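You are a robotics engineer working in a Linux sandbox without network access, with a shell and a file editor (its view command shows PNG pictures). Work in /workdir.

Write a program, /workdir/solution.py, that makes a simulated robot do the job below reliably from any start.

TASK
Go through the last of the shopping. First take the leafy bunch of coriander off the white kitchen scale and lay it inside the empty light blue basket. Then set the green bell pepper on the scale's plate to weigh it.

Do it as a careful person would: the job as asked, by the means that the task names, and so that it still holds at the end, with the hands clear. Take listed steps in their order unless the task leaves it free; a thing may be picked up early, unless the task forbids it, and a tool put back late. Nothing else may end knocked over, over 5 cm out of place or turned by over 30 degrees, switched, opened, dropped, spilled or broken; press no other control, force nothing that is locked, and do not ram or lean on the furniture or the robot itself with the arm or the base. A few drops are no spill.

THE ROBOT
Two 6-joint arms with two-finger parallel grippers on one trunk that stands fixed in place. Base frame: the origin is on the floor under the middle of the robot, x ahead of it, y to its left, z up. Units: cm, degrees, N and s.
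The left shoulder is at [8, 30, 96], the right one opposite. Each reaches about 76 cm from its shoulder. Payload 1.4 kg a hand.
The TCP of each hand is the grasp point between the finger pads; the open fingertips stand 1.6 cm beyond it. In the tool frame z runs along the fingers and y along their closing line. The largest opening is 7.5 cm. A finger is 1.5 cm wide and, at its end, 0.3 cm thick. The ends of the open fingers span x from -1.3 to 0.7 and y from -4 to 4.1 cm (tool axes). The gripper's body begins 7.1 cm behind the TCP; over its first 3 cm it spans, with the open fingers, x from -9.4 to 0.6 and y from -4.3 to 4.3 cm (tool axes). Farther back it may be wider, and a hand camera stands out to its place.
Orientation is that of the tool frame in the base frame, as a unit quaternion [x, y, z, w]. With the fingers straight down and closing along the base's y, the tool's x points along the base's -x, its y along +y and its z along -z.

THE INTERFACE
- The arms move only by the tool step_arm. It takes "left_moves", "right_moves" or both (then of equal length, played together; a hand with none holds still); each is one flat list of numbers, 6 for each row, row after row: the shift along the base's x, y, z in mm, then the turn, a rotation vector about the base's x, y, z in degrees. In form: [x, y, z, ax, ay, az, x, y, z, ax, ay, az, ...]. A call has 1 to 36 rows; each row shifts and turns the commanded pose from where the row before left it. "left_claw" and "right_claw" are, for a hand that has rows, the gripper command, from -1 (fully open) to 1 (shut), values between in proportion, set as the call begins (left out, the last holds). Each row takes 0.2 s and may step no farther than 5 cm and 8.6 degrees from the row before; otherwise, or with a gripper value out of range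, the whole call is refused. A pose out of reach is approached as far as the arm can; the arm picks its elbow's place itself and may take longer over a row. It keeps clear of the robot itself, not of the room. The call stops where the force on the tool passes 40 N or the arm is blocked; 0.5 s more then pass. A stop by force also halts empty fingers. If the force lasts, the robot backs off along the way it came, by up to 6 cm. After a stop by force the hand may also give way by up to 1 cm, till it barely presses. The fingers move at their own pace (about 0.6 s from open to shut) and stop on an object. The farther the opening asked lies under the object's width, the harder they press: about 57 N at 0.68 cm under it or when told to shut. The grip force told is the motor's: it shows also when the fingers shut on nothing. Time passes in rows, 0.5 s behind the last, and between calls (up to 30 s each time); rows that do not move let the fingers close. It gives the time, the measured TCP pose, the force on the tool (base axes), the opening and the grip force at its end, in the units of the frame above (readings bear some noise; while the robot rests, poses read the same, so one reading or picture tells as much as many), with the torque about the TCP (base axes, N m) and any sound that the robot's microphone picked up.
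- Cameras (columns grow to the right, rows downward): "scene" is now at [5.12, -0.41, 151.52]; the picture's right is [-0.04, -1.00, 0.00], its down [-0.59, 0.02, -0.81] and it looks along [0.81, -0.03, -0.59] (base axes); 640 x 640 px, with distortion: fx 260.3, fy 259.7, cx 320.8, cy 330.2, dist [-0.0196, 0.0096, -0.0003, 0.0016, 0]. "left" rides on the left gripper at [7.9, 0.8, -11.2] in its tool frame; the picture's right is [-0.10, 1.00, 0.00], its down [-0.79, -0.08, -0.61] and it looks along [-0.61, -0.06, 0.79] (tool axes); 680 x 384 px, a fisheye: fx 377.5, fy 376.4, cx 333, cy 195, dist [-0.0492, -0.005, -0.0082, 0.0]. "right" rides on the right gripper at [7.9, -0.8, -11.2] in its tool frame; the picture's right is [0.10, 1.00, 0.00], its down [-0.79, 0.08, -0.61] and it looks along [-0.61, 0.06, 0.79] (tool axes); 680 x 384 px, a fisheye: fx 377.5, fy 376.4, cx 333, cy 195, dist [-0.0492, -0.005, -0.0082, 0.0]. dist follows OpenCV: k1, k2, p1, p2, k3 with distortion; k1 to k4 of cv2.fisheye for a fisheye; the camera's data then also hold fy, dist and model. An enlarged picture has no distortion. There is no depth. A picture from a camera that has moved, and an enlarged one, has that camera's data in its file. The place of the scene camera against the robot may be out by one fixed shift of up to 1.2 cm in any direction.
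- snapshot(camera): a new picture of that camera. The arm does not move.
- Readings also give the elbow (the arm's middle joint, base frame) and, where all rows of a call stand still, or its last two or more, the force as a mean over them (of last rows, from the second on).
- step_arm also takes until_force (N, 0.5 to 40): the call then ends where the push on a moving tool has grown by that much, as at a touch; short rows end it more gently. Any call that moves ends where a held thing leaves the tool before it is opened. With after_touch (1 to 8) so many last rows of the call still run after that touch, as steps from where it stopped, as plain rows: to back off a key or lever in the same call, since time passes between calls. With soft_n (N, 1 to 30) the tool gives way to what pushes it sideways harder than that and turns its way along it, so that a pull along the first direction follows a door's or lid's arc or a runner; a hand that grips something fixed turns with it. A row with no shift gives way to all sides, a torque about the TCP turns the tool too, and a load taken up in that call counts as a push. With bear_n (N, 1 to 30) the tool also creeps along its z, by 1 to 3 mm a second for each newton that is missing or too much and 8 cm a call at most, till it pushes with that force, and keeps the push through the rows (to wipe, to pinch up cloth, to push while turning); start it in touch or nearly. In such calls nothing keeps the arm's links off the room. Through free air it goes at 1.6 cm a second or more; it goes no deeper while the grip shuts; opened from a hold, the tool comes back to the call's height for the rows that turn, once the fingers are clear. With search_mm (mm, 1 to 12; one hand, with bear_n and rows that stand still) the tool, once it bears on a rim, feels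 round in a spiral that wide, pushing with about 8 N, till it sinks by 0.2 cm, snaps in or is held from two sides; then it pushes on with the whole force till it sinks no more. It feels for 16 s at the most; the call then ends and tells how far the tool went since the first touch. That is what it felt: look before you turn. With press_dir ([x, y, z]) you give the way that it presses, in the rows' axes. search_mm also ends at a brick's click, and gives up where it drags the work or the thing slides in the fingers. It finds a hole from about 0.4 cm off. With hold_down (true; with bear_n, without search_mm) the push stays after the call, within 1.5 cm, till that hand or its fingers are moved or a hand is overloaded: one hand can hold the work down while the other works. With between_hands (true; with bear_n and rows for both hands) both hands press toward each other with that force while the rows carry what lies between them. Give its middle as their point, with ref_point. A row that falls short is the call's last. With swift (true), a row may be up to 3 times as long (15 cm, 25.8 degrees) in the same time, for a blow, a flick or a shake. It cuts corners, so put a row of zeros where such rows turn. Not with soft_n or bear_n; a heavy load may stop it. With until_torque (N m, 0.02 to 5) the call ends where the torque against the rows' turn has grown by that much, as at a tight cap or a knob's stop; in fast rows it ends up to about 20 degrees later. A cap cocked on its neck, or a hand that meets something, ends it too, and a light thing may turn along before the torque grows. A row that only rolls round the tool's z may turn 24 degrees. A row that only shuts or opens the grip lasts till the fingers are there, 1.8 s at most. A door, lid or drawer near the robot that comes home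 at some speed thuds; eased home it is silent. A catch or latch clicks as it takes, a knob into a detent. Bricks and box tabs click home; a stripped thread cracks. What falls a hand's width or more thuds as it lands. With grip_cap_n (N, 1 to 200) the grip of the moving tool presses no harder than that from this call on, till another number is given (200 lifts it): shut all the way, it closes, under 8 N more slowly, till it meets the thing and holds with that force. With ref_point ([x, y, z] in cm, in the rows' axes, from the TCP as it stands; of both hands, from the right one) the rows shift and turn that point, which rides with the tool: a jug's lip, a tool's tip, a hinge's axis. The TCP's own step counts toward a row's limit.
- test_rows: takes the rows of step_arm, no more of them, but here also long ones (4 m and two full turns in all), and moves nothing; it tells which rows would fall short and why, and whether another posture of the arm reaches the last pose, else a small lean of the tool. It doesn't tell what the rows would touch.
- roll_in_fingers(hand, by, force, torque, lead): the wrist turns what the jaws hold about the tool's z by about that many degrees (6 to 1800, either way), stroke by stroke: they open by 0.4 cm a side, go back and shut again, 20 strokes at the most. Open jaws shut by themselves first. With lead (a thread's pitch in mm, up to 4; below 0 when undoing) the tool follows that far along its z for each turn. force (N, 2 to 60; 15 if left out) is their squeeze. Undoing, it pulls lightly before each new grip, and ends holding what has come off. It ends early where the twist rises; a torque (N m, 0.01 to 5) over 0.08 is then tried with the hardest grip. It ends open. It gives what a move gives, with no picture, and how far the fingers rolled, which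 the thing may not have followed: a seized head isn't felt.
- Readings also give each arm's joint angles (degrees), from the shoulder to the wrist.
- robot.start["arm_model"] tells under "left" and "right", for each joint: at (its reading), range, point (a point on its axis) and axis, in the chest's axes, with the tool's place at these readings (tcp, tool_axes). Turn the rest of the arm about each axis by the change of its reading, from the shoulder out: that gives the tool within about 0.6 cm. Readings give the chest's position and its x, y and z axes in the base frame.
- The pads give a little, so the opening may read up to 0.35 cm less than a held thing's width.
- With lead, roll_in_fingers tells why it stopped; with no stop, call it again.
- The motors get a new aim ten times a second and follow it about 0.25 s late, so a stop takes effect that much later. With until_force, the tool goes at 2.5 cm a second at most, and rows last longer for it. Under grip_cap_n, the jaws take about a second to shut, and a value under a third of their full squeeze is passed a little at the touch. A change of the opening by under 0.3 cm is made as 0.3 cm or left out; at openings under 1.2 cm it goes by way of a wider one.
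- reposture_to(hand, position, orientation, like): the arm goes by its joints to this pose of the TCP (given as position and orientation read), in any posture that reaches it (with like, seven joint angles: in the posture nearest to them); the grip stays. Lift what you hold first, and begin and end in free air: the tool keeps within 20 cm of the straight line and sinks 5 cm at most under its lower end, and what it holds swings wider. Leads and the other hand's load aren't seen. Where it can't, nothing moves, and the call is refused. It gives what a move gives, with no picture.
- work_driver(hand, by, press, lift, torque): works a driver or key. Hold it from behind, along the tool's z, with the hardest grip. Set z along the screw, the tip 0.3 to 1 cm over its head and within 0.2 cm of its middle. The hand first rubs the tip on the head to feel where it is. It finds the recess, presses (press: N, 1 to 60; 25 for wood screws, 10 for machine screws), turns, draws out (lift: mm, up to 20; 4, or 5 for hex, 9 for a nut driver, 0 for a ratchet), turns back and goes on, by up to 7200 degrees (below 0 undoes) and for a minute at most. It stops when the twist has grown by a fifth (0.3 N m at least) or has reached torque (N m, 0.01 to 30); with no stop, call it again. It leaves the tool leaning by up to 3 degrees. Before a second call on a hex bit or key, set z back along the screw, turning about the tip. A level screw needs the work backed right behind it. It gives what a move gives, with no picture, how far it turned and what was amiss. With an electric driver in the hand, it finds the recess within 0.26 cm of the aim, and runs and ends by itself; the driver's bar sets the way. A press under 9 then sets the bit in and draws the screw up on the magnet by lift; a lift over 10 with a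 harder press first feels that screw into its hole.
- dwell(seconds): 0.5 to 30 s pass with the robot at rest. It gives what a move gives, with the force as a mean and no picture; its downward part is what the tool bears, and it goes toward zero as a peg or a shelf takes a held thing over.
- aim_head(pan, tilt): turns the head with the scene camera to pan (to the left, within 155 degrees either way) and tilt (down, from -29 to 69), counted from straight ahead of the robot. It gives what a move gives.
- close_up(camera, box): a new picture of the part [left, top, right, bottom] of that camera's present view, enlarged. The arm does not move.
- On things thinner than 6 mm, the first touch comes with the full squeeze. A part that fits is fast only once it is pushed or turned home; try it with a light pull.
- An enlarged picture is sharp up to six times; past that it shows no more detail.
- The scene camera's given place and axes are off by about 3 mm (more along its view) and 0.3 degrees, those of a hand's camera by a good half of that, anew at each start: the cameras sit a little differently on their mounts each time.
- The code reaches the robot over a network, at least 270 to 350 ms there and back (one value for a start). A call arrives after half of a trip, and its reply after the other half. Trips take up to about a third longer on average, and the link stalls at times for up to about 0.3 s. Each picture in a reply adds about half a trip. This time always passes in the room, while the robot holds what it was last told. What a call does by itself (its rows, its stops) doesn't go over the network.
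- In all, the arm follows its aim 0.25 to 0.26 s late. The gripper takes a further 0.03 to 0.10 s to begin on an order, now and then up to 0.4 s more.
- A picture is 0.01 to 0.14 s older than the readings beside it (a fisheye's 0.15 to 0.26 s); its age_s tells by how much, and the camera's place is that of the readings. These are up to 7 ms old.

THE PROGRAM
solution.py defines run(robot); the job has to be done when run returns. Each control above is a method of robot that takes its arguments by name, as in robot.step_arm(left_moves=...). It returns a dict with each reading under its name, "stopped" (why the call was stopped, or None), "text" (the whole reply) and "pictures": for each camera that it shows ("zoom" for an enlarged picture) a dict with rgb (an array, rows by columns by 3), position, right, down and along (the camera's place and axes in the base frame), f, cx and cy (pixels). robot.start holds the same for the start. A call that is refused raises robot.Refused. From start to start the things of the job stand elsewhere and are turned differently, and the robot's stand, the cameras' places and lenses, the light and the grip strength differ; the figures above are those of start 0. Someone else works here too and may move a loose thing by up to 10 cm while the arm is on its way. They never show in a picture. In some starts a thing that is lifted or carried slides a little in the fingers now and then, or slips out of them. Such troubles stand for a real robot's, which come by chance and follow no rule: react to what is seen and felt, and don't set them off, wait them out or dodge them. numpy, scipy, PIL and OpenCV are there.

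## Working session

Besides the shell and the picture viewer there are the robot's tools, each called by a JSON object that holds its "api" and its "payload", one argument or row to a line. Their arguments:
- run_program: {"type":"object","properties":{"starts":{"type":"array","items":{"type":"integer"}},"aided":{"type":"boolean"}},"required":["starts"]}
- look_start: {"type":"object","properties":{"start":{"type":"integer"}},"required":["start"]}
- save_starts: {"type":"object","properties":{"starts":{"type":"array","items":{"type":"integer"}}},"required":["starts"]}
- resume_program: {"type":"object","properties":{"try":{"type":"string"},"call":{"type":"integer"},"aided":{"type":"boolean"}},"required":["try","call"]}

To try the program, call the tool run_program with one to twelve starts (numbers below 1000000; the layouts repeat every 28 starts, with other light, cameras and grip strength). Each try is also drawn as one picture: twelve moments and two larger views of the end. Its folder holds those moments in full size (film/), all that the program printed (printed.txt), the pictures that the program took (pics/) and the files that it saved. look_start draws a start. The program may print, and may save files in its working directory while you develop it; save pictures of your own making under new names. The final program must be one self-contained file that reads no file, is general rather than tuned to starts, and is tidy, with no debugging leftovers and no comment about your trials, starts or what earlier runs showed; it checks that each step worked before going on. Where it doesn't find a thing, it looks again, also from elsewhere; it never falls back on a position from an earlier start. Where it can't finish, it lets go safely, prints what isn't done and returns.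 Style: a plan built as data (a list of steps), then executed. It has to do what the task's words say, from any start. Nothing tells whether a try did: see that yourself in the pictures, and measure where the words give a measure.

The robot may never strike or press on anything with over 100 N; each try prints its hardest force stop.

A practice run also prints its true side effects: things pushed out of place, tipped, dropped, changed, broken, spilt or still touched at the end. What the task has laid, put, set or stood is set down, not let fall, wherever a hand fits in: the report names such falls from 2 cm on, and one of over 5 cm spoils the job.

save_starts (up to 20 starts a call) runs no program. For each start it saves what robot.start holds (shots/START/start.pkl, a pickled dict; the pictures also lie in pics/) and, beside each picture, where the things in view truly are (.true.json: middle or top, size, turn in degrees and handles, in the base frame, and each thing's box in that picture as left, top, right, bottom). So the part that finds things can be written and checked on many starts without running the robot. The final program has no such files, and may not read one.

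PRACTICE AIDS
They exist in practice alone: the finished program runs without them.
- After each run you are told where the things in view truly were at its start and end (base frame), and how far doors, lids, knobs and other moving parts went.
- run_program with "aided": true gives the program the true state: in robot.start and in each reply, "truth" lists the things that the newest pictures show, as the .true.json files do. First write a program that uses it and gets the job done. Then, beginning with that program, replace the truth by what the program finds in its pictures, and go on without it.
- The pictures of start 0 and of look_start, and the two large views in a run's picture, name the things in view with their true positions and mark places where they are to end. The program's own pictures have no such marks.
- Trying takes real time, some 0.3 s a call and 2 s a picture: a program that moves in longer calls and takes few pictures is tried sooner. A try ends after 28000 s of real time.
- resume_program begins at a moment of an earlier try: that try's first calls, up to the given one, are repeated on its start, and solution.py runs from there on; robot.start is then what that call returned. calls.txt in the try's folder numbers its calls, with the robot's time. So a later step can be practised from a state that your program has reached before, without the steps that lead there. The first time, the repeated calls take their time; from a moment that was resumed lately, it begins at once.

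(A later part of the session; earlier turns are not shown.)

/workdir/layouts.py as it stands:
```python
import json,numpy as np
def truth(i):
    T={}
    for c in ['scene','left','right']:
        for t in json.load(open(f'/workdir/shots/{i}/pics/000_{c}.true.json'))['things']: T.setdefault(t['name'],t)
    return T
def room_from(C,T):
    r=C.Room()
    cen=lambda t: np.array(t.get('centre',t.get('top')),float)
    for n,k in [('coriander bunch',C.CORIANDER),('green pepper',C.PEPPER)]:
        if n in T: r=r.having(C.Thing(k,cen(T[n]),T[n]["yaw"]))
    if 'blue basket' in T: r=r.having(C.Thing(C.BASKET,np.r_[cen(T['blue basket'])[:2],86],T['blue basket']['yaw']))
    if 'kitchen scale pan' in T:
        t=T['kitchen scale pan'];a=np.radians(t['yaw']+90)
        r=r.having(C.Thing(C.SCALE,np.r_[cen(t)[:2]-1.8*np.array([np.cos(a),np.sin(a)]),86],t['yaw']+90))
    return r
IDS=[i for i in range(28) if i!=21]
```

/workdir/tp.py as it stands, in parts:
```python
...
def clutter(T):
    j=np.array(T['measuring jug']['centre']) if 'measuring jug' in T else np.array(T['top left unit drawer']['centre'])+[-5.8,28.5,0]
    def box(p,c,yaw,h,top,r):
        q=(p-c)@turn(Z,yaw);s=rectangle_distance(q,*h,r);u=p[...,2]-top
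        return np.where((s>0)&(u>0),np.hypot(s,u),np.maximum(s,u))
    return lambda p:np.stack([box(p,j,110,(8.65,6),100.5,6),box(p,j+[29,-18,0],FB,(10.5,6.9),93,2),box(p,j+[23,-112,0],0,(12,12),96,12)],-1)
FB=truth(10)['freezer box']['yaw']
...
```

```bash
cd /workdir && cat src/f_robot.py src/g_job.py
```

```text
# ---------------------------------------------------------------- moving and looking

class Arm:
    """One arm: its latest reading, the posture that it aims at (its soft joints lag behind), and what it holds."""

    def __init__(self, robot, hand):
        self.robot, self.hand, self.reading = robot, hand, robot.start
        self.park = np.array([55.0 * HANDS[hand], -15, 85, 70, 0, 0])
        self.aim = self.posture
        self.kind = self.grip = None

    @property
    def pose(self):
        return (np.array(self.reading[f"{self.hand}_position"], float),
                Rotation.from_quat(self.reading[f"{self.hand}_orientation"]).as_matrix())

    @property
    def posture(self):
        return posture_of(self.hand, self.pose)[0]

    @property
    def gap(self):
        return float(self.reading[f"{self.hand}_finger_gap"])

    @property
    def held(self):
        return Thing.held(self.kind, self.pose, self.grip)

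    def balls(self):
        return arm_balls(self.hand, self.posture, self.gap)

    def load(self):
        """Balls that cover what the hand holds, in the tool frame."""
        if not self.kind:
            return np.zeros((0, 4))
        return np.c_[spread(self.grip, self.kind.balls[:, :3]), self.kind.balls[:, 3]]

    def step(self, rows, **options):
        """Run rows; a stop, or fingers that have shut on nothing, is a setback."""
        try:
            self.reading = self.robot.step_arm(**{f"{self.hand}_moves": np.ravel(rows).tolist()}, **options)
        except self.robot.Refused as refusal:
            self.aim = self.posture
            raise Setback(f"the {self.hand} arm refused a move ({refusal})") from refusal
        if self.reading["stopped"]:
            self.aim = self.posture
        if self.kind and self.gap < 0.25 * self.kind.width:
            name, self.kind = self.kind.name, None
            raise Setback(f"the {name} is not in the {self.hand} hand")
        if self.reading["stopped"]:
            raise Setback(f"the {self.hand} arm stopped ({self.reading['stopped']})")

    def move(self, postures, pace=3.0):
        """Move through postures at up to pace cm a row, easing in and out."""
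        def rows_of(way):
            positions, rotations = pose_of(self.hand, way)
            turns = Rotation.from_matrix(rotations[1:] @ np.swapaxes(rotations[:-1], -1, -2))
            return np.c_[10 * np.diff(positions, axis=0), np.degrees(turns.as_rotvec())]

        way = np.vstack([self.aim, postures])
        way = resample(way, np.arange(len(way)), np.linspace(0, len(way) - 1, 600))
        rows = rows_of(way)
        effort = np.r_[0, np.cumsum(np.maximum(length(rows[:, :3]) / 10, length(rows[:, 3:]) / 2.2) / pace + 1e-9)]
        count = int(np.ceil(effort[-1]))
        rows = rows_of(resample(way, effort, effort[-1] * np.r_[0, np.arange(0.5, count), count] / count))
        self.aim = way[-1]
        for first in range(0, len(rows), 36):
            self.step(rows[first:first + 36])

    def slide(self, pose, pace=1.5):
        """Move straight to a pose."""
        position, rotation = self.pose
        twist = Rotation.from_matrix(pose[1] @ rotation.T).as_rotvec()
        self.move([nearest_posture(self.hand, (position + k * (pose[0] - position),
                                               Rotation.from_rotvec(k * twist).as_matrix() @ rotation))
                   for k in np.linspace(0, 1, 13)[1:]], pace)

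    def settle(self, pose, pace=1.0):
        """Slide to a pose and make up for what the joints' friction holds back."""
        self.slide(pose, pace)
        goal = self.aim
        for _ in range(3):
            if length(self.pose[0] - pose_of(self.hand, goal)[0]) > 0.25:
                self.move([np.clip(self.aim + goal - self.posture, LOWEST - 2, HIGHEST + 2)], pace)

    def touch_down(self):
        """Sink until the hand or its load bears lightly on what is below."""
        lag = self.aim - self.posture
        for _ in range(8):
            height = self.pose[0][2]
            self.step(np.zeros((12, 6)), bear_n=2, press_dir=[0, 0, -1])
            self.aim = self.posture + lag
            if height - self.pose[0][2] < 2.5:
                return

    def back_off(self):
        self.slide(backed_off(self.pose, STANDOFF), 1.0)

    def open(self, gap):
        self.kind = None
        self.step(np.zeros((2, 6)), **{f"{self.hand}_claw": float(np.clip(1 - 2 * gap / OPEN, -1, 1))})

    def shut(self, kind, grip):
        self.kind, self.grip = kind, grip
        self.step(np.zeros((8, 6)), **{f"{self.hand}_claw": 1.0}, grip_cap_n=kind.squeeze)


def joined(*balls):
    return tuple(np.concatenate(part) for part in zip(*balls))


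class Eyes:
    """The head camera and the hands' cameras."""

    def __init__(self, robot, arms):
        self.robot, self.arms = robot, arms
        self.lens = robot.start["pictures"]["scene"]

    def blockers(self, kind):
        """Balls that cover both arms and what they hold, other than the kind of thing looked for."""
        arms = self.arms.values()
        return joined(*(arm.balls() for arm in arms), *(arm.held.balls() for arm in arms if arm.kind not in (None, kind)))

    def wide(self, pan, tilt):
        self.robot.aim_head(pan=pan, tilt=tilt)
        return View(self.robot.snapshot(camera="scene")["pictures"]["scene"], self.blockers(None), 1.5)

    def close(self, point, size, kind=None):
        """An enlarged picture of so many cm round a point."""
        distance = np.hypot(*point[:2]) - np.hypot(*self.lens["position"][:2])
        height = self.lens["position"][2] - point[2]
        self.robot.aim_head(pan=float(np.degrees(np.arctan2(point[1], point[0]))),
                            tilt=float(min(np.degrees(np.arctan2(height, distance)), 68)))
        half = size / 2 * self.lens["f"] / np.hypot(distance, height)
        box = [int(self.lens[axis] + side * half) for side in (-1, 1) for axis in ("cx", "cy")]
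        return View(self.robot.close_up(camera="scene", box=box)["pictures"]["zoom"], self.blockers(kind), 1.5)

    def hand_view(self, arm):
        (centres, radii), other = arm.balls(), self.arms[OTHER[arm.hand]].balls()
        blockers = joined((centres[IN_SIGHT], radii[IN_SIGHT]), (other[0], other[1] + 0.7))
        return View(self.robot.snapshot(camera=arm.hand)["pictures"][arm.hand], blockers, 0.3)

    def survey(self, wanted):
        """Find the things afresh; the head turns on until the scale, the basket and the wanted thing are found."""
        room, misfits = Room(), {}
        for pan, tilt in ((0, 48), (-30, 44), (30, 44), (0, 36)):
            view = self.wide(pan, tilt)
            if SCALE not in room.things:
                room = room.having(find_scale(view, np.array([57, 5, COUNTER]), (24, 45)))
            for _, point in blue_patches(view):
                if BASKET not in room.things:
                    room = room.having(find_basket(self.close(point, 56)))
            for point in green_spots(view):
                if len(misfits) < 2 and all(room.things[kind].distance(point) > 2 for kind in misfits):
                    for thing, misfit in find_greens(self.close(point, 34), room, point):
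                        if misfit < misfits.get(thing.kind, np.inf):
                            room, misfits[thing.kind] = room.having(thing), misfit
            if all(kind in room.things for kind in (SCALE, BASKET, wanted)):
                break
        return room

    def glance(self, room, kind):
        """Where the head camera now sees a thing that the arms may partly hide; None if it cannot tell."""
        thing = room.things[kind]
        if kind is SCALE:
            return find_scale(self.close(thing.centre, 56), thing.centre, (12, 12), thing.yaw + np.arange(-80, 81, 4))
        if kind is BASKET:
            return refind(self.close(thing.centre + 7 * Z, 60), room, thing, (4, 4, 0.01, 20, 0.01), 12)
        view = self.close(thing.centre, 40)
        return next((seen for seen, _ in find_greens(view, room, thing.centre)
                     if seen.kind is kind and view.shows(seen.outline()).all()), None)

    def peer(self, arm, room, thing, doubt=1.0):
        """Where a hand's camera sees a thing that should be about here; None if it isn't."""
        sway = thing.kind.sway
        leeway = (1.3, 1.3, 1.3, 3, 3) if thing.centre[2] > room.level + 8 else (1.3, 1.3, 0.8, sway, 0.5)
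        return refind(self.hand_view(arm), room, thing, doubt * np.array(leeway), 4)

    def peer_at_load(self, arm):
        """Where a hand's camera sees what that hand holds."""
        held, sway = arm.held, arm.kind.sway
        return refind(self.hand_view(arm), Room(), held, (0.6, 0.6, 0.6, sway, sway), 4, held.local(arm.pose[0])[0])

    def sight_load(self, room, arm):
        """Where the head camera sees what a hand holds, which is not quite where the joints' readings put it."""
        held, sway = arm.held, arm.kind.sway
        return refind(self.close(held.centre, 40, held.kind), room, held, (1.5, 1.5, 0.7, sway, sway), 4)


# ---------------------------------------------------------------- the job

ATTEMPTS = 8


def lies_at(room, thing, site):
    """Whether a thing lies where the site wants it."""
    if site is in_basket:
        return rectangle_distance(room.things[BASKET].local(thing.outline()), *BASKET_HALF).max() < 3.5
    return np.abs(room.things[SCALE].local(thing.centre) - PLATE_MIDDLE)[:2].max() < 4.5


def displaced(before, after):
    """By how many cm a thing is seen to have moved, counting its turn at a hand's width from its middle."""
    twist = wrapped(after.yaw - before.yaw, 180 if before.kind is BASKET else 360)
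    return length(after.centre - before.centre) + 6 * abs(np.radians(twist))


class Job:
    def __init__(self, robot):
        self.arms = {hand: Arm(robot, hand) for hand in HANDS}
        self.eyes = Eyes(robot, self.arms)
        self.room = Room()
        self.laid = {}     # for each kind that was let go at its site: whether the hand's camera saw it lie there

    def clear_view(self):
        """Raise both hands straight up, with the fingers drawn in, and swing them aside."""
        for arm in self.arms.values():
            arm.open(1.5)
            position, rotation = arm.pose
            arm.slide((np.r_[position[:2], max(position[2], COUNTER + CLEAR_HEIGHT + 6)], rotation))
            arm.move([arm.park])

    def way(self, arm, room, posture):
        room = replace(room.lacking(arm.kind), arm=self.arms[OTHER[arm.hand]].balls())
        headroom = arm.kind.headroom if arm.kind else CLEAR_HEIGHT
        return plan_way(room, arm.hand, arm.posture, posture, arm.gap, arm.load(), headroom)

    def withdraw(self, arm):
        arm.move(self.way(arm, self.room, arm.park))

    def clear_hands(self):
        """Take an empty hand away from wherever a setback has left it."""
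        for arm in self.arms.values():
            if not arm.kind and np.abs(arm.aim - arm.park).max() > 10:
                arm.back_off()
                self.withdraw(arm)

    def look_round(self, kind):
        """Find the scale, the basket and a thing; what the head camera misses, a hand's camera looks for."""
        before, self.room = self.room.things.get(kind), self.eyes.survey(kind)
        for needed in (SCALE, BASKET):
            if needed not in self.room.things:
                raise Setback(f"the {needed.name} is not to be seen")
        for point in [thing.centre for thing in (before, self.room.things[BASKET], self.room.things[SCALE]) if thing]:
            if kind in self.room.things or self.laid.get(kind):
                return
            arm = self.arms["left" if point[1] > 0 else "right"]
            arm.move(self.way(arm, self.room, overview_posture(self.room, arm.hand, point)))
            matches = find_greens(self.eyes.hand_view(arm), self.room, np.r_[point[:2], COUNTER])
            self.room = self.room.having(next((thing for thing, _ in matches if thing.kind is kind), None))
            self.withdraw(arm)
        if kind not in self.room.things:
            raise Setback(f"the {kind.name} is not to be seen")

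    def has_moved(self, kind):
        seen = self.eyes.glance(self.room, kind)
        if seen is None or displaced(self.room.things[kind], seen) < 2:
            return False
        self.room = self.room.having(seen)
        return True

    def take(self, arm, kind, facing, chosen):
        """Come near a thing, look at it ever closer and grip it."""
        other = self.arms[OTHER[arm.hand]]
        room, chosen = replace(self.room, arm=other.balls()), np.array(chosen)
        pose = pick_pose(room, room.things[kind], facing, *chosen)[0]
        arm.open(OPEN)
        arm.move(self.way(arm, room, look_posture(room, arm.hand, room.things[kind], pose[1])))
        if not other.kind and self.has_moved(kind):
            raise Setback(f"the {kind.name} has been moved")
        ranges = chosen[:, None] + np.outer([5, 6, 5, 0.4], [-1, 1])
        for doubt, standoff in ((1, STANDOFF), (0.6, 3), (0.35, 0)):
            seen = self.eyes.peer(arm, room, room.things[kind], doubt)
            if seen is None or length(seen.centre - self.room.things[kind].centre) > 6:
                raise Setback(f"the {kind.name} is not where it was")
            room = room.aligned(seen)
            values = search(lambda *v: pick_cost(room, arm.hand, seen, facing, *v)[0]
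                            + 9 * grip_cost(*(np.stack(v, -1) - chosen).T), ranges, count=700)[1]
            pose, grip, _ = pick_pose(room, seen, facing, *values)
            (arm.slide if standoff == STANDOFF else arm.settle)(backed_off(pose, standoff))
        arm.shut(kind, (grip[0] + (pose[0] - arm.pose[0]) @ pose[1] * (X + Z), grip[1]))

    def check_grip(self, arm):
        """See how far the thing has slid and swung between the finger pads."""
        (position, rotation), seen = arm.pose, self.eyes.peer_at_load(arm)
        if seen:
            swing = Rotation.from_matrix(rotation.T @ seen.pose[1] @ arm.grip[1].T).as_rotvec(degrees=True)[1]
            arm.grip = (seen.centre - position) @ rotation * (X + Z), turn(Y, swing) @ arm.grip[1]

    def pick_up(self, kind, site):
        hand, facing, values = choose_grip(self.room, kind, site)
        arm = self.arms[hand]
        self.take(arm, kind, facing, values)
        self.laid.pop(kind, None)
        arm.slide((arm.pose[0] + 3 * Z, arm.pose[1]), 1.0)
        self.check_grip(arm)
        return arm

    def pass_on(self, giver, pose, facing, values):
        """Hold the thing out, take it with the other hand and let go of it; returns the other arm."""
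        kind, taker = giver.kind, self.arms[OTHER[giver.hand]]
        giver.move(self.way(giver, self.room, nearest_posture(giver.hand, pose)), 2.0)
        giver.settle(pose)
        self.check_grip(giver)
        self.room = self.room.having(giver.held)
        self.take(taker, kind, facing, values)
        giver.open(OPEN)
        giver.back_off()
        self.withdraw(giver)
        self.check_grip(taker)
        return taker

    def deliver(self, arm, site):
        """Carry the held thing, with one hand or both, to over its site, see that this is still there, and lay it."""
        kind = arm.kind
        for _ in range(4):
            cost, values, pose = choose_laying(self.room, arm.hand, kind, arm.grip, site)
            meeting = choose_meeting(self.room, arm.hand, kind, arm.grip, site, cost)
            if meeting:
                arm = self.pass_on(arm, *meeting)
                cost, values, pose = choose_laying(self.room, arm.hand, kind, arm.grip, site)
            way = self.way(arm, self.room, nearest_posture(arm.hand, (pose[0] + 2 * Z, pose[1])))
            heights = way_clearance(self.room, arm.hand, way, arm.gap, arm.load())[1].min(-1)
            brink = np.flatnonzero(heights > min(heights.max(), kind.headroom) - 2)[-1]
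            arm.move(way[:brink + 1], 2.0)
            self.check_grip(arm)
            if not self.has_moved(BASKET if site is in_basket else SCALE):
                break
        # The hand may be elsewhere than read, or the thing elsewhere in the hand: each takes half the blame.
        seen, rotation = self.eyes.sight_load(self.room, arm) or arm.held, arm.pose[1]
        arm.grip = arm.grip[0] + (seen.centre - arm.held.centre) @ rotation / 2, rotation.T @ seen.pose[1]
        self.lay(arm, self.room.having(seen).aligned(arm.held), site, values)

    def lay(self, arm, room, site, near=None):
        """Lower the held thing till it bears on its site, let go, and see where it lies."""
        position, rotation = choose_laying(room, arm.hand, arm.kind, arm.grip, site, near)[2]
        arm.move(self.way(arm, room, nearest_posture(arm.hand, (position + 2.5 * Z, rotation))), 1.5)
        arm.settle((position + 1.5 * Z, rotation))
        arm.touch_down()
        if arm.pose[0][2] > position[2] + 4:
            raise Setback(f"something keeps the {arm.kind.name} from going down")
        laid = replace(arm.held, pitch=0.0)
        self.room, self.laid[laid.kind] = room.having(laid), False
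        arm.open(arm.gap + LET_GO)
        arm.back_off()
        seen = self.eyes.peer(arm, room, laid)
        self.room, self.laid[laid.kind] = room.having(seen or laid), bool(seen and lies_at(room, seen, site))
        self.withdraw(arm)

    def is_done(self, kind, site, choosy):
        """Look afresh whether a thing lies at its site. While choosy, one that merely fell there doesn't count."""
        self.look_round(kind)
        thing = self.room.things.get(kind)
        return not thing or lies_at(self.room, thing, site) and (kind in self.laid or not choosy)

    def bring(self, kind, site):
        """Bring a thing to a site, in as many attempts as it takes until it is seen to lie there."""
        for left in range(ATTEMPTS, -1, -1):
            try:
                self.clear_hands()
                holder = next((arm for arm in self.arms.values() if arm.kind), None)
                if not holder and self.is_done(kind, site, choosy=left > 2):
                    return
                if left:
                    self.deliver(holder or self.pick_up(kind, site), site)
            except Setback as setback:
                print(f"Setback: {setback}.")
        raise Setback(f"no success in {ATTEMPTS} attempts")

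    def give_up(self):
        """Set down what a hand still holds, on the scale or else right below, and take the hands away."""
        for arm in self.arms.values():
            with suppress(Setback):
                if arm.kind and SCALE in self.room.things:
                    self.lay(arm, self.room, on_plate)
            with suppress(Setback):
                if arm.kind:
                    arm.touch_down()
                    arm.open(arm.gap + LET_GO)
        with suppress(Setback):
            self.clear_hands()


PLAN = [
    ("raise the hands out of the head camera's way", Job.clear_view, ()),
    ("lay the coriander in the basket", Job.bring, (CORIANDER, in_basket)),
    ("set the pepper on the scale's plate", Job.bring, (PEPPER, on_plate)),
]


def run(robot):
    job = Job(robot)
    for number, (name, action, arguments) in enumerate(PLAN):
        try:
            action(job, *arguments)
        except (Setback, robot.Refused) as trouble:
            job.give_up()
            print(f"Stopped: {trouble}. Not done: {'; '.join(step[0] for step in PLAN[number:])}.")
            return
        print(f"Done: {name}.")
```

```bash
cd /workdir && cat src/e_see.py && cat dev.py && grep -l "freezer box" shots/*/pics/*.true.json | head
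```

```text
# ---------------------------------------------------------------- seeing

ANYWHERE = (50, 50, 0.01, 1000, 0.01)     # the leeway of a thing that lies flat, wherever


def disc(radius):
    size = 2 * max(int(round(radius)), 1) + 1
    return cv2.getStructuringElement(cv2.MORPH_ELLIPSE, (size, size))


class View:
    """One picture with its camera, and the balls (centres, radii) that may hide things in it."""

    def __init__(self, picture, blockers, margin):
        self.origin = np.array(picture["position"], float)
        self.axes = np.array([picture[name] for name in ("right", "down", "along")], float)
        self.f = picture["f"]
        self.matrix = np.array([[self.f, 0, picture["cx"]], [0, picture.get("fy", self.f), picture["cy"]], [0, 0, 1]])
        self.dist = np.array(picture.get("dist", np.zeros(5)), float)
        self.fisheye = picture.get("model") == "fisheye"
        self.blockers, self.margin = blockers, margin
        rgb = cv2.GaussianBlur(np.asarray(picture["rgb"], np.float32), (0, 0), 0.8) + 3
        self.size = np.array(rgb.shape[1::-1])
        shares = rgb / rgb.mean(-1, keepdims=True)
        greyish = (np.ptp(shares, axis=-1) < 0.3) & (rgb.min(-1) > 40)
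        if greyish.mean() > 0.1:
            rgb /= np.median(shares[greyish], 0)
        red, green, blue = np.moveaxis(rgb, -1, 0)
        self.light, self.shade = np.log(rgb.mean(-1)), np.log(green + 7)
        self.green = (green > 1.17 * red) & (green > 1.35 * blue) & (green > 18)
        self.blue = (blue > 1.27 * red) & (blue < 3.5 * red) & (blue > 1.1 * green) & (blue > 45)
        self.dark = (green < 22) & ~self.green
        self.tan = (red > 1.35 * blue) & (red > 0.95 * green) & (red > 40)

    def pixels(self, points):
        local = ((points - self.origin) @ self.axes.T).reshape(-1, 1, 3)
        local[..., 2] = np.maximum(local[..., 2], 0.25 * length(local))
        project = cv2.fisheye.projectPoints if self.fisheye else cv2.projectPoints
        return project(local, np.zeros(3), np.zeros(3), self.matrix, self.dist)[0].reshape(points.shape[:-1] + (2,))

    def rays(self, pixels):
        undistort = cv2.fisheye.undistortPoints if self.fisheye else cv2.undistortPoints
        flat = undistort(np.asarray(pixels, float).reshape(-1, 1, 2), self.matrix, self.dist)[:, 0]
        rays = np.c_[flat, np.ones(len(flat))] @ self.axes
        return rays / length(rays)[:, None]

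    def on_level(self, pixels, z):
        rays = self.rays(pixels)
        return self.origin + rays * ((z - self.origin[2]) / np.minimum(rays[:, 2:], -0.05))

    def pixels_per_cm(self, point):
        return self.f / length(point - self.origin)

    def sample(self, image, points):
        pixels = self.pixels(points).astype(np.float32).reshape(-1, points.shape[-2], 2)
        return cv2.remap(image.astype(np.float32), pixels, None, cv2.INTER_LINEAR).reshape(points.shape[:-1])

    def shows(self, points):
        """Whether the lines of sight to points lie inside the picture and clear of the blockers."""
        pixels, sight, centres = self.pixels(points), points - self.origin, self.blockers[0] - self.origin
        along = unit(sight) @ centres.T
        nearest = np.clip(along, 0, length(sight)[..., None])
        miss = np.sqrt(over((centres ** 2).sum(-1) - along ** 2 + (along - nearest) ** 2, 0)) - self.blockers[1]
        return ((pixels > 3) & (pixels < self.size - 4)).all(-1) & (miss.min(-1) > self.margin)

    def silhouette(self, thing, shift=0):
        hull = cv2.convexHull((self.pixels(thing.outline()) + shift).astype(np.int32))
        return cv2.fillConvexPoly(np.zeros(self.green.shape, np.uint8), hull, 1)


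def solid(mask, scale):
    """A mask without its thin streaks, such as stems; scale is in pixels per cm."""
    mask = mask.astype(np.uint8)
    return (mask & cv2.dilate(cv2.morphologyEx(mask, cv2.MORPH_OPEN, disc(0.3 * scale)), disc(0.3 * scale))) > 0


def blobs(mask, gap, least):
    """Pixel lists of the mask's patches with at least so many pixels, largest first; small gaps are bridged."""
    mask = cv2.medianBlur(mask.astype(np.uint8), 3)
    _, labels = cv2.connectedComponents(cv2.morphologyEx(mask, cv2.MORPH_CLOSE, disc(gap)))
    labels *= mask
    sizes = np.bincount(labels.ravel())
    return [np.argwhere(labels == k)[:, ::-1] for k in np.argsort(-sizes) if k and sizes[k] >= least]


def fit(view, pixels, guess, leeway, turns=(0,), pivot=0.0, least=9):
    """Fit a thing's outline to a patch of pixels; returns the thing and the misfit in cm.

    The patch's and the outline's reach are compared in 36 directions. Where the patch ends at a blocker,
    a deep shadow or the picture's edge, the outline may reach farther; least directions must be free of that.
    Leeway is how far x, y, z, yaw and pitch may lie from the guess, turning about the pivot on its axis.
    """
    rays = view.rays(cv2.convexHull(pixels.astype(np.int32))[:, 0])
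    ahead = unit(rays.mean(0))
    across = unit(np.cross(ahead, view.axes[0]))
    a = np.linspace(0, 2 * np.pi, 36, endpoint=False)
    directions = np.outer(np.cos(a), across) + np.outer(np.sin(a), np.cross(ahead, across))
    distance = length(guess.centre - view.origin)

    def reach(vectors):
        return distance * (vectors / np.maximum(vectors @ ahead, 0.2 * length(vectors))[:, None]) @ directions.T

    seen, corners = reach(rays), guess.outline()
    corners = corners[reach(corners - view.origin).argmax(0)]
    edge = view.origin + length(corners - view.origin)[:, None] * rays[seen.argmax(0)]
    whole = view.shows(edge) & view.shows(corners) & (view.sample(view.dark, edge + 0.7 * directions) < 0.5)

    def moved(values):
        thing = replace(guess, centre=guess.point(pivot * X) + values[:3], yaw=guess.yaw + values[3],
                        pitch=guess.pitch + values[4])
        return replace(thing, centre=thing.point(-pivot * X))

    def misses(values):
        miss = reach(moved(values).outline() - view.origin).max(0) + values[5] - seen.max(0)
        return np.where(whole, miss, np.minimum(miss, 0))

    def errors(values):
        miss = misses(values) / 0.5
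        return np.r_[miss / (1 + miss ** 2) ** 0.25, values[:5] / leeway, values[5] / 0.1]

    best = min((least_squares(errors, [0, 0, 0, yaw, 0, 0], x_scale=[1, 1, 1, 10, 10, 0.3], max_nfev=40)
                for yaw in turns), key=lambda result: result.cost).x
    return moved(best), np.sqrt((misses(best) ** 2).sum() / max(whole.sum(), 9)) if whole.sum() >= least else np.inf


def refind(view, room, thing, leeway, stray, pivot=0.0):
    """Fit a thing that shows within so many cm of where it should; None if nothing there fits.

    The things of its colour are first shifted together onto that colour, to tell which pixels are whose.
    """
    scale = view.pixels_per_cm(thing.centre)
    mask = view.blue if thing.kind is BASKET else solid(view.green, scale) if thing.kind is CORIANDER else view.green
    kin = [thing] + [other for kind, other in room.things.items() if {kind, thing.kind} == {CORIANDER, PEPPER}]
    reach, drawing = int(stray * scale), np.max([view.silhouette(other) for other in kin], 0)
    shifts = np.indices((2 * reach + 1,) * 2).T - reach
    overlap = cv2.matchTemplate(np.pad(mask, reach).astype(np.float32), drawing.astype(np.float32), cv2.TM_CCORR)
    shift = shifts.reshape(-1, 2)[np.argmax(overlap - 0.3 * (shifts ** 2).sum(-1))]
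    gaps = [cv2.distanceTransform(1 - view.silhouette(other, shift), cv2.DIST_L2, 3) for other in kin]
    mine = mask & (gaps[0] < stray / 2 * scale) & np.all([gaps[0] < gap for gap in gaps[1:]], 0)
    patches = [pixels for pixels in blobs(mine, 4, max(0.4 * scale ** 2, 150))
               if (gaps[0][pixels[:, 1], pixels[:, 0]] == 0).mean() > 0.4]
    if not patches:
        return None
    seen, misfit = fit(view, np.vstack(patches), thing, leeway, (-10, 10), pivot, least=0)
    return seen if misfit < 0.6 else None


def blue_patches(view):
    """Patches of blue on the counter near the robot, each with the point that it lies at."""
    scale = view.f / 85
    for pixels in blobs(view.blue, 0.5 * scale, 30 * scale ** 2):
        point = view.on_level(pixels.mean(0), COUNTER + 6)[0]
        if COUNTER_FRONT < point[0] < 100 and abs(point[1]) < 90:
            yield pixels, point


def find_basket(view):
    fits = [fit(view, pixels, Thing(BASKET, np.r_[point[:2], COUNTER], 0), ANYWHERE, (0, 45, 90, 135))
            for pixels, point in blue_patches(view) if len(pixels) > 120 * view.pixels_per_cm(point) ** 2]
    basket, misfit = min(fits, key=lambda pair: pair[1], default=(None, np.inf))
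    return basket if misfit < 0.55 else None


def contrast(image, weight, sigma):
    """Each pixel's brightness against its surroundings, with strong differences capped."""
    mean = cv2.GaussianBlur(image * weight, (0, 0), sigma) / (cv2.GaussianBlur(weight, (0, 0), sigma) + 1e-3)
    return np.tanh((image - mean) / 0.08) * weight


def find_scale(view, middle, reach, yaws=range(0, 360, 4)):
    """Match a drawing of the scale's top (plate, display, button) against the counter seen from above."""
    step, half = 1 / 3, 42

    def grid(n, m):
        return np.dstack(np.meshgrid(np.arange(-n, n + 1), np.arange(-m, m + 1), [0], indexing="ij")) * step

    points = grid(*(np.array(reach) / step).astype(int) + half) + [middle[0], middle[1], COUNTER + SCALE_HEIGHT]
    coloured = cv2.dilate((view.green | view.blue | view.tan).astype(np.uint8), disc(0.4 * view.pixels_per_cm(middle)))
    weight = (view.shows(points) & (view.sample(coloured, points) < 0.2)).astype(np.float32)
    top = contrast(view.sample(view.light, points), weight, 0.8 / step)
    best = (0, None)
    for yaw in yaws:
        p = grid(half, half) @ turn(Z, yaw)
        outside = rectangle_distance(p, *SCALE_HALF, 2)
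        drawing = (0.25 * (outside < 0) - 0.4 * (rectangle_distance(p + [8.6, 0, 0], 1.2, 3) < 0)
                   - 1.2 * (length((p - TARE_BUTTON)[..., :2]) < 0.9)).astype(np.float32)
        drawing = contrast(cv2.GaussianBlur(drawing, (0, 0), 0.6), np.ones_like(drawing), 0.8 / step)
        area = (outside < 1.5).astype(np.float32)
        drawing *= area
        energy = cv2.matchTemplate(top ** 2, area, cv2.TM_CCORR) + 0.01 * area.sum()
        shown = cv2.matchTemplate(weight, drawing ** 2, cv2.TM_CCORR)
        score = cv2.matchTemplate(top, drawing, cv2.TM_CCORR) / np.sqrt(energy * np.maximum(shown, 0.5 * (drawing ** 2).sum()))
        row, column = np.unravel_index(score.argmax(), score.shape)
        if score.max() > best[0]:
            best = score.max(), Thing(SCALE, np.r_[points[row + half, column + half, :2], COUNTER], yaw)
    return best[1] if best[0] > 0.5 else None


def within_reach(point):
    return point[0] > COUNTER_FRONT and min(length(point - arm_root(hand)) for hand in HANDS) < 84


def green_spots(view):
    """Points within the arms' reach where something small and green lies."""
    scale, spots = view.f / 85, []
    for pixels in blobs(view.green, 0.4 * scale, 4 * scale ** 2):
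        point = view.on_level(pixels.mean(0), COUNTER + 3)[0]
        area = len(pixels) / view.pixels_per_cm(point) ** 2
        if area < 150 and within_reach(point):
            spots.append(point)
    return spots


def root_share(view, bunch):
    """How much tan shows where a bunch's roots should be."""
    zone = np.array([[x, y, 0] for x in np.arange(2.5, 9, 0.2) for y in np.arange(-1.2, 1.3, 0.2)])
    return view.sample(view.tan, spread(bunch.pose, zone)).mean()


def find_greens(view, room, point):
    """The pepper (smooth) and the coriander (rough, with roots) near a point, each with its misfit, the best first."""
    scale, matches = view.pixels_per_cm(point), []
    fine, coarse = (cv2.GaussianBlur(view.shade, (0, 0), cm * scale) for cm in (0.1, 0.2))
    rough = np.abs(fine - coarse) > 0.018
    smooth = (cv2.GaussianBlur((view.green & ~rough).astype(np.float32), (0, 0), 0.6 * scale) > 0.6).astype(np.uint8)
    smooth = cv2.dilate(cv2.morphologyEx(smooth, cv2.MORPH_OPEN, disc(0.8 * scale)), disc(1.3 * scale)) > 0
    # Where the two touch in the picture, a whole patch fits neither, and its parts are the next best.
    for mask, doubt in ((view.green, 0), (view.green & smooth, 0.15), (view.green & ~smooth, 0.15)):
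        for pixels in blobs(mask, 0.4 * scale, 12 * scale ** 2):
            kind = CORIANDER if rough[pixels[:, 1], pixels[:, 0]].mean() > 0.66 else PEPPER
            level = room.ground(view.on_level(pixels.mean(0), COUNTER + 3)[0])
            guess = Thing(kind, view.on_level(pixels.mean(0), level + kind.height)[0], 0)
            if not within_reach(guess.centre):
                continue
            thing, misfit = fit(view, pixels, guess, ANYWHERE, range(0, 360, 60))
            if kind is CORIANDER:
                flipped = replace(thing, centre=thing.point([-7.5, 0, 0]), yaw=thing.yaw + 180)
                thing, misfit = fit(view, pixels, max(thing, flipped, key=lambda bunch: root_share(view, bunch)), ANYWHERE)
                misfit += 3 * over(0.15, root_share(view, thing))
            sight = thing.centre - view.origin
            thing.centre = thing.centre + sight * (room.ground(thing.centre) - level) / sight[2]
            matches.append((thing, misfit + doubt))
    return sorted((match for match in matches if match[1] < 0.42), key=lambda match: match[1])


import numpy as np, pickle, time, functools
import core as C
from core import *
np.set_printoptions(precision=2,suppress=True,linewidth=200)
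NAMES={'coriander':'coriander bunch','pepper':'green pepper','basket':'blue basket','scale':'kitchen scale'}
LOG=open('log.txt','w');STATE={'n':0,'T':{},'t':0};DATA=[]
def log(*a): print('%3d %5.1f'%(STATE['n'],STATE['t']),*a,file=LOG,flush=True)
class Proxy:
    def __init__(s,r): s._r=r;s.start=r.start;s.Refused=r.Refused
    def __getattr__(s,name):
        f=getattr(s._r,name)
        def g(**k):
            r=f(**k);STATE['n']+=1;STATE['t']=r.get('t',STATE['t'])
            if r.get('pictures'):
                STATE['T']={t['name']:t for t in r.get('truth',[])};STATE['pic']=list(r['pictures'].values())[0];STATE['r']=r;moved()
            if name=='step_arm':
                h='left' if 'left_moves' in k else 'right'
                o={a:b for a,b in k.items() if 'moves' not in a}
                extra=[(a,b) for a,b in r.items() if 'reach' in a or 'sound' in a]
                if r['stopped'] or extra: log('TEXT',' | '.join(l for l in r['text'].split('\n') if not l.startswith(('left_','right_','chest','head')))[:600])
                log('   ',h,len(k[h+'_moves'])//6,o or '','->',np.array(r[h+'_position']),'gap',r[h+'_finger_gap'],'F',np.array(r[h+'_wrist_force']),r['stopped'] or '')
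            return r
        return g
def true(kind):
    t=STATE['T'].get(NAMES[kind.name])
    return t and Thing(kind,np.array(t.get('centre',t.get('top')),float),t['yaw']+(90 if kind is SCALE else 0))
def show(th):
    if not th: return 'None'
    s='%s %s %.0f p%.0f'%(th.kind.name,th.centre,th.yaw,th.pitch);t=true(th.kind)
    if t:
        if th.kind in(BASKET,SCALE): t.centre[2]=86
        s+=' ERR %s %.1f'%(th.centre-t.centre,wrapped(th.yaw-t.yaw,180 if th.kind is BASKET else 360))
        T=STATE['T'][NAMES[th.kind.name]]
        if th.kind is CORIANDER and 'foot_top_z' in T: s+=' zspan %.1f'%np.ptp(T['foot_top_z'])
    return s
def hook(owner,name,after):
    f=getattr(owner,name)
    @functools.wraps(f)
    def g(*a,**k):
        t0=time.time();r=f(*a,**k);after(r,time.time()-t0,*a,**k);return r
    setattr(owner,name,g)
def plain(t): return t and (t.kind.name,t.centre,t.yaw,t.pitch,t.roll)
FIRST={}
def moved():
    for name,t in STATE['T'].items():
        c=np.r_[t.get('centre',t.get('top'))[:2],t.get('yaw',0)/8]
        if name not in('coriander bunch','green pepper','green bean') and 'handle' not in name and 'button' not in name and length(c-FIRST.setdefault(name,c))>0.5: log('MOVED',name,(c-FIRST[name])*[1,1,8]);FIRST[name]=c
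def keep(tag,**k):
    r=STATE['r'];DATA.append(dict(tag=tag,n=STATE['n'],pic=STATE['pic'],truth=STATE['T'],read={a:b for a,b in r.items() if a.startswith(('left','right'))},**k));pickle.dump(DATA,open('data.pkl','wb'))
hook(C,'find_greens',lambda r,dt,*a:log('greens',[(show(t),'%.2f'%m) for t,m in r[:3]]))
hook(Eyes,'survey',lambda r,dt,*a:[log('SURVEY',show(t)) for t in r.things.values()])
hook(Eyes,'glance',lambda r,dt,s,room,kind:log('glance',show(r),'misfit %.2f'%STATE.get('misfit',-1)))
hook(Eyes,'peer',lambda r,dt,s,arm,room,thing,*a,**k:log('held' if arm.kind is thing.kind else 'peer',arm.hand,show(r),'misfit %.2f'%STATE.get('misfit',-1),'' if r else 'guess '+show(thing),
     'along %.1f'%r.local(arm.pose[0])[0] if r and arm.kind is thing.kind else ''))
hook(Eyes,'peer_at_load',lambda r,dt,s,arm:log('held',arm.hand,show(r),'misfit %.2f'%STATE.get('misfit',-1),'along %.1f'%r.local(arm.pose[0])[0] if r else 'guess '+show(arm.held)))
hook(Eyes,'sight_load',lambda r,dt,s,room,arm:log('LOAD',show(r),'misfit %.2f'%STATE.get('misfit',-1),'| read',show(arm.held)))
hook(Arm,'touch_down',lambda r,dt,s:log('touched',s.pose[0]))
hook(C,'refind',lambda r,dt,view,room,thing,leeway,stray,pivot=0.0:keep('refind',guess=plain(thing),things=[plain(t) for t in room.things.values()],leeway=leeway,stray=stray,pivot=pivot,blockers=view.blockers,margin=view.margin,seen=plain(r)))
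hook(C,'fit',lambda r,dt,*a,**k:STATE.update(misfit=r[1]))
hook(C,'choose_grip',lambda r,dt,*a,**k:log('GRIP',r[0],r[1],np.array(r[2]),'%.0fs'%dt))
hook(C,'choose_laying',lambda r,dt,*a,**k:log('LAY %.1f'%r[0],r[1]))
hook(C,'choose_meeting',lambda r,dt,*a,**k:log('MEET',r and (r[0][0],r[1],np.array(r[2])),'%.0fs'%dt))
hook(C,'plan_way',lambda r,dt,room,hand,a,b,gap,load,head:log('way clearance %.1f'%way_clearance(room,hand,r,gap,load)[0].min(),'%.0fs'%dt))
hook(Arm,'settle',lambda r,dt,s,pose,*a:log('settled',s.pose[0]-pose[0],'%.1f deg'%np.degrees(Rotation.from_matrix(s.pose[1]@pose[1].T).magnitude()),s.posture))
def run(robot):
    _print=print
    C.print=lambda *a:(log('PRINT',*a),_print(*a))
    C.run(Proxy(robot))
shots/15/pics/000_left.true.json
shots/15/pics/000_right.true.json
shots/15/pics/000_scene.true.json
shots/4/pics/000_left.true.json
shots/4/pics/000_right.true.json
shots/4/pics/000_scene.true.json
```

```bash
cd /workdir && python3 -c "
from layouts import *
for i in (4,15):
    T=truth(i)
    for n in ['freezer box','measuring jug','top left unit drawer']:
        if n in T: print(i,n,T[n])
    print(list(T))
"
python3 -c "
from layouts import *
import collections
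c=collections.Counter()
for i in IDS:
    T=truth(i)
    for n in T: c[n]+=1
print(c)
for i in IDS:
    T=truth(i)
    print(i,[(n,T[n].get('centre',T[n].get('top'))) for n in T if n in ('measuring jug','freezer box','top left unit drawer') or 'bowl' in n or 'lid' in n])
"
```

```text
4 freezer box {'name': 'freezer box', 'centre': [77.0, 54.0, 88.1], 'size': [21.0, 13.8, 4.3], 'yaw': -87.0, 'tilt': 0, 'foot_top_z': [86.0, 90.3], 'box': [105, 225, 110, 235]}
4 measuring jug {'name': 'measuring jug', 'centre': [53.0, 62.0, 93.2], 'size': [17.3, 12.0, 14.5], 'yaw': 110.0, 'tilt': 0, 'foot_top_z': [86.0, 100.5], 'handles': [[50.3, 69.6, 94.0]], 'box': [33, 304, 56, 331]}
4 top left unit drawer {'name': 'top left unit drawer', 'centre': [58.8, 33.5, 73.5], 'handles': [[34.2, 33.5, 75.1]], 'moves': 'slides', 'axis': [-1.0, 0.0, 0.0], 'now': 0.0, 'shut_open': [0.0, 47.5], 'box': [69, 342, 274, 403]}
['coriander bunch', 'green pepper', 'kitchen scale pan', 'kitchen scale tare button', 'blue basket', 'top left unit drawer', 'right basket handle', 'left basket handle', 'kitchen scale', 'second left unit drawer', 'measuring jug', 'left middle cupboard door', 'freezer box lid', 'freezer box']
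15 freezer box {'name': 'freezer box', 'centre': [77.0, 54.0, 88.1], 'size': [21.0, 13.8, 4.3], 'yaw': -87.0, 'tilt': 0, 'foot_top_z': [86.0, 90.3], 'box': [117, 225, 126, 240]}
15 measuring jug {'name': 'measuring jug', 'centre': [53.0, 62.0, 93.2], 'size': [17.3, 12.0, 14.5], 'yaw': 110.0, 'tilt': 0, 'foot_top_z': [86.0, 100.5], 'handles': [[50.3, 69.6, 94.0]], 'box': [-11, 264, 51, 338]}
15 top left unit drawer {'name': 'top left unit drawer', 'centre': [58.8, 33.5, 73.5], 'handles': [[34.2, 33.5, 75.1]], 'moves': 'slides', 'axis': [-1.0, 0.0, 0.0], 'now': 0.0, 'shut_open': [0.0, 47.5], 'box': [50, 380, 287, 424]}
['coriander bunch', 'green pepper', 'kitchen scale pan', 'kitchen scale tare button', 'blue basket', 'top left unit drawer', 'right basket handle', 'kitchen scale', 'left basket handle', 'second left unit drawer', 'measuring jug', 'left middle cupboard door', 'freezer box lid', 'freezer box']
Counter({'coriander bunch': 27, 'green pepper': 27, 'kitchen scale pan': 27, 'right basket handle': 27, 'top left unit drawer': 27, 'blue basket': 27, 'left basket handle': 27, 'kitchen scale tare button': 26, 'kitchen scale': 26, 'second left unit drawer': 23, 'green bean': 21, 'measuring jug': 19, 'left middle cupboard door': 9, 'freezer box lid': 2, 'freezer box': 2, 'right middle cupboard door': 1, 'mortar': 1})
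0 [('top left unit drawer', [58.8, 43.5, 73.5]), ('measuring jug', [53.0, 72.0, 93.2])]
1 [('top left unit drawer', [63.8, 43.5, 73.5])]
2 [('top left unit drawer', [63.8, 38.5, 73.5]), ('measuring jug', [58.0, 67.0, 93.2])]
3 [('top left unit drawer', [53.8, 38.5, 73.5])]
4 [('top left unit drawer', [58.8, 33.5, 73.5]), ('measuring jug', [53.0, 62.0, 93.2]), ('freezer box lid', [76.7, 54.0, 92.7]), ('freezer box', [77.0, 54.0, 88.1])]
5 [('top left unit drawer', [63.8, 33.5, 73.5]), ('measuring jug', [58.0, 62.0, 93.2])]
6 [('top left unit drawer', [58.8, 38.5, 73.5]), ('measuring jug', [53.0, 67.0, 93.2])]
7 [('top left unit drawer', [53.8, 38.5, 73.5])]
8 [('top left unit drawer', [58.8, 38.5, 73.5]), ('measuring jug', [53.0, 67.0, 93.2])]
9 [('top left unit drawer', [58.8, 38.5, 73.5]), ('measuring jug', [53.0, 67.0, 93.2])]
10 [('top left unit drawer', [53.8, 43.5, 73.5])]
11 [('top left unit drawer', [53.8, 38.5, 73.5]), ('measuring jug', [48.0, 67.0, 93.2])]
12 [('top left unit drawer', [63.8, 38.5, 73.5]), ('measuring jug', [58.0, 67.0, 93.2])]
13 [('top left unit drawer', [63.8, 38.5, 73.5]), ('measuring jug', [58.0, 67.0, 93.2])]
14 [('top left unit drawer', [53.8, 43.5, 73.5]), ('measuring jug', [48.0, 72.0, 93.2])]
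15 [('top left unit drawer', [58.8, 33.5, 73.5]), ('measuring jug', [53.0, 62.0, 93.2]), ('freezer box lid', [76.7, 54.0, 92.7]), ('freezer box', [77.0, 54.0, 88.1])]
16 [('top left unit drawer', [53.8, 38.5, 73.5])]
17 [('top left unit drawer', [58.8, 43.5, 73.5])]
18 [('measuring jug', [48.0, 62.0, 93.2]), ('top left unit drawer', [53.8, 33.5, 73.5])]
19 [('top left unit drawer', [63.8, 33.5, 73.5]), ('measuring jug', [58.0, 62.0, 93.2])]
20 [('top left unit drawer', [63.8, 43.5, 73.5])]
22 [('top left unit drawer', [63.8, 33.5, 73.5]), ('measuring jug', [58.0, 62.0, 93.2])]
23 [('top left unit drawer', [58.8, 38.5, 73.5]), ('measuring jug', [53.0, 67.0, 93.2])]
24 [('top left unit drawer', [58.8, 43.5, 73.5])]
25 [('top left unit drawer', [58.8, 33.5, 73.5]), ('measuring jug', [53.0, 62.0, 93.2])]
26 [('top left unit drawer', [58.8, 38.5, 73.5]), ('measuring jug', [53.0, 67.0, 93.2])]
27 [('top left unit drawer', [53.8, 38.5, 73.5]), ('measuring jug', [48.0, 67.0, 93.2])]
```

```bash
cd /workdir && sed -i "s/^FB=.*/FB=-87/; s/j+\[29,-18,0\]/j+[24,-8,0]/; s/(10.5,6.9),93,2/(10.5,6.9),95,2/" tp.py && export OMP_NUM_THREADS=1 OPENBLAS_NUM_THREADS=1 && (python3 tp.py 0 1 2 3 4 5 6 8 9 10 11 12 13 > /tmp/a.txt 2>&1 & python3 tp.py 14 15 16 17 18 19 20 22 23 24 25 26 27 > /tmp/b.txt 2>&1; wait; cat /tmp/a.txt /tmp/b.txt)
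```

```text
0 left 0 [ -2. -33.   3.  -1.] cost 0.4 pep [63. 29.] 37 look at [55. 23. 95.] way [19. 27. 47.] look [33. 29. 47.] pick [28. 20. 50.]
1 left 0 [ 30. -55.  28.  -1.] cost 9.2 pep [77. 17.] -87 look at [70. 21. 95.] way [17. 22. 46.] look [28. 22. 46.] pick [31. 22. 42.]
2 left 180 [ -4.   0. -19.   1.] cost 1.0 pep [63. 45.] -54 look at [63. 38. 96.] way [11. 12. 63.] look [11. 12. 63.] pick [ 5.  9. 67.]
3 right 180 [-2.  0. 17. -0.] cost 0.0 pep [44. 13.] 135 look at [37. 16. 96.] way [40. 40. 19.] look [40. 40. 47.] pick [42. 38. 40.]
4 left 0 [ -1. -36.  -5.  -1.] cost 0.2 pep [58. 17.] 33 look at [50. 12. 95.] way [14. 25. 48.] look [34. 33. 48.] pick [28. 23. 50.]
5 left 180 [ -7. -56. -23.   1.] cost 4.5 pep [78. 17.] -157 look at [68. 13. 95.] way [11. 18. 47.] look [31. 24. 47.] pick [29. 17. 49.]
6 left 0 [ -3. -17.  10.  -1.] cost 0.3 pep [53. 37.] 24 look at [46. 33. 95.] way [17. 24. 63.] look [19. 24. 63.] pick [15. 15. 64.]
8 left 0 [ -2. -35.   6.  -1.] cost 0.1 pep [67. 35.] 7 look at [57. 34. 95.] way [12. 16. 61.] look [18. 16. 61.] pick [19.  8. 60.]
9 left 180 [ 16. -28.  18.  -1.] cost 1.0 pep [66. 41.] 121 look at [57. 45. 98.] way [ 7. 11. 71.] look [ 7. 11. 71.] pick [ 9.  5. 64.]
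10 left 180 [ 30. -41.  25.  -1.] cost 5.7 pep [71. 45.] 107 look at [63. 44. 95.] way [ 9.  6. 64.] look [ 9.  6. 64.] pick [11.  3. 63.]
11 left 180 [  0. -20.   3.   1.] cost 0.0 pep [55. 22.] 140 look at [48. 25. 95.] way [14. 22. 53.] look [25. 23. 53.] pick [27. 22. 47.]
12 left 0 [ -1. -33.   8.  -1.] cost 0.0 pep [62. 52.] 11 look at [53. 51. 95.] way [ 3. 19. 79.] look [ 3. 19. 79.] pick [ 0.  9. 79.]
13 left 0 [ -3. -42. -17.  -1.] cost 0.2 pep [70. 40.] 57 look at [64. 32. 95.] way [12. 17. 57.] look [19. 19. 57.] pick [12. 10. 62.]
14 left 0 [  2. -27.  13.  -0.] cost 0.1 pep [64. 21.] -57 look at [57. 27. 97.] way [16. 20. 49.] look [25. 23. 49.] pick [31. 23. 41.]
15 left 0 [ -2. -35.  -7.  -0.] cost 0.2 pep [48. 18.] 35 look at [40. 13. 95.] way [18. 30. 54.] look [35. 39. 54.] pick [28. 30. 54.]
16 left 180 [ -0. -19.   7.   1.] cost 0.1 pep [59. 29.] -178 look at [50. 28. 95.] way [14. 20. 55.] look [24. 20. 55.] pick [24. 14. 54.]
17 left 180 [ -3. -13.   7.   1.] cost 0.1 pep [55. 47.] -173 look at [47. 46. 95.] way [12. 19. 69.] look [12. 19. 69.] pick [10.  9. 68.]
18 left 0 [  1. -19.   3.  -1.] cost 0.3 pep [45. 40.] 60 look at [41. 33. 95.] way [12. 19. 66.] look [14. 19. 66.] pick [ 6. 11. 71.]
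19 left 0 [-3.  1. 17.  1.] cost 0.2 pep [61. 40.] -74 look at [57. 45. 96.] way [ 5. 14. 77.] look [ 7. 14. 77.] pick [ 6. 11. 69.]
20 left 180 [ 13. -42.  18.  -0.] cost 0.4 pep [67. 52.] 143 look at [57. 53. 95.] way [ 4. 15. 75.] look [ 4. 15. 75.] pick [ 5.  6. 72.]
22 left 180 [ -1. -38.  -8.   1.] cost 0.2 pep [67. 40.] -135 look at [60. 33. 95.] way [ 8. 16. 66.] look [12. 17. 66.] pick [ 6.  7. 70.]
23 left 180 [  0. -29.  -8.   1.] cost 0.0 pep [59. 23.] 177 look at [50. 24. 95.] way [16. 25. 55.] look [27. 25. 55.] pick [27. 19. 51.]
24 left 0 [ 17. -38.  18.   1.] cost 0.8 pep [67. 46.] -55 look at [59. 46. 95.] way [ 9. 10. 67.] look [ 9. 10. 67.] pick [ 8.  4. 65.]
25 left 0 [ -2. -37.  -2.  -1.] cost 0.5 pep [65. 30.] 42 look at [58. 26. 95.] way [11. 18. 59.] look [20. 19. 59.] pick [18. 10. 60.]
26 left 180 [ 0.  5.  3. -1.] cost 0.0 pep [54. 25.] 105 look at [51. 31. 96.] way [16. 23. 59.] look [21. 23. 59.] pick [25. 25. 50.]
27 left 0 [ -8.  12. -16.   0.] cost 0.7 pep [65. 22.] 114 look at [63. 19. 97.] way [14. 19. 46.] look [31. 20. 46.] pick [26. 14. 48.]
```

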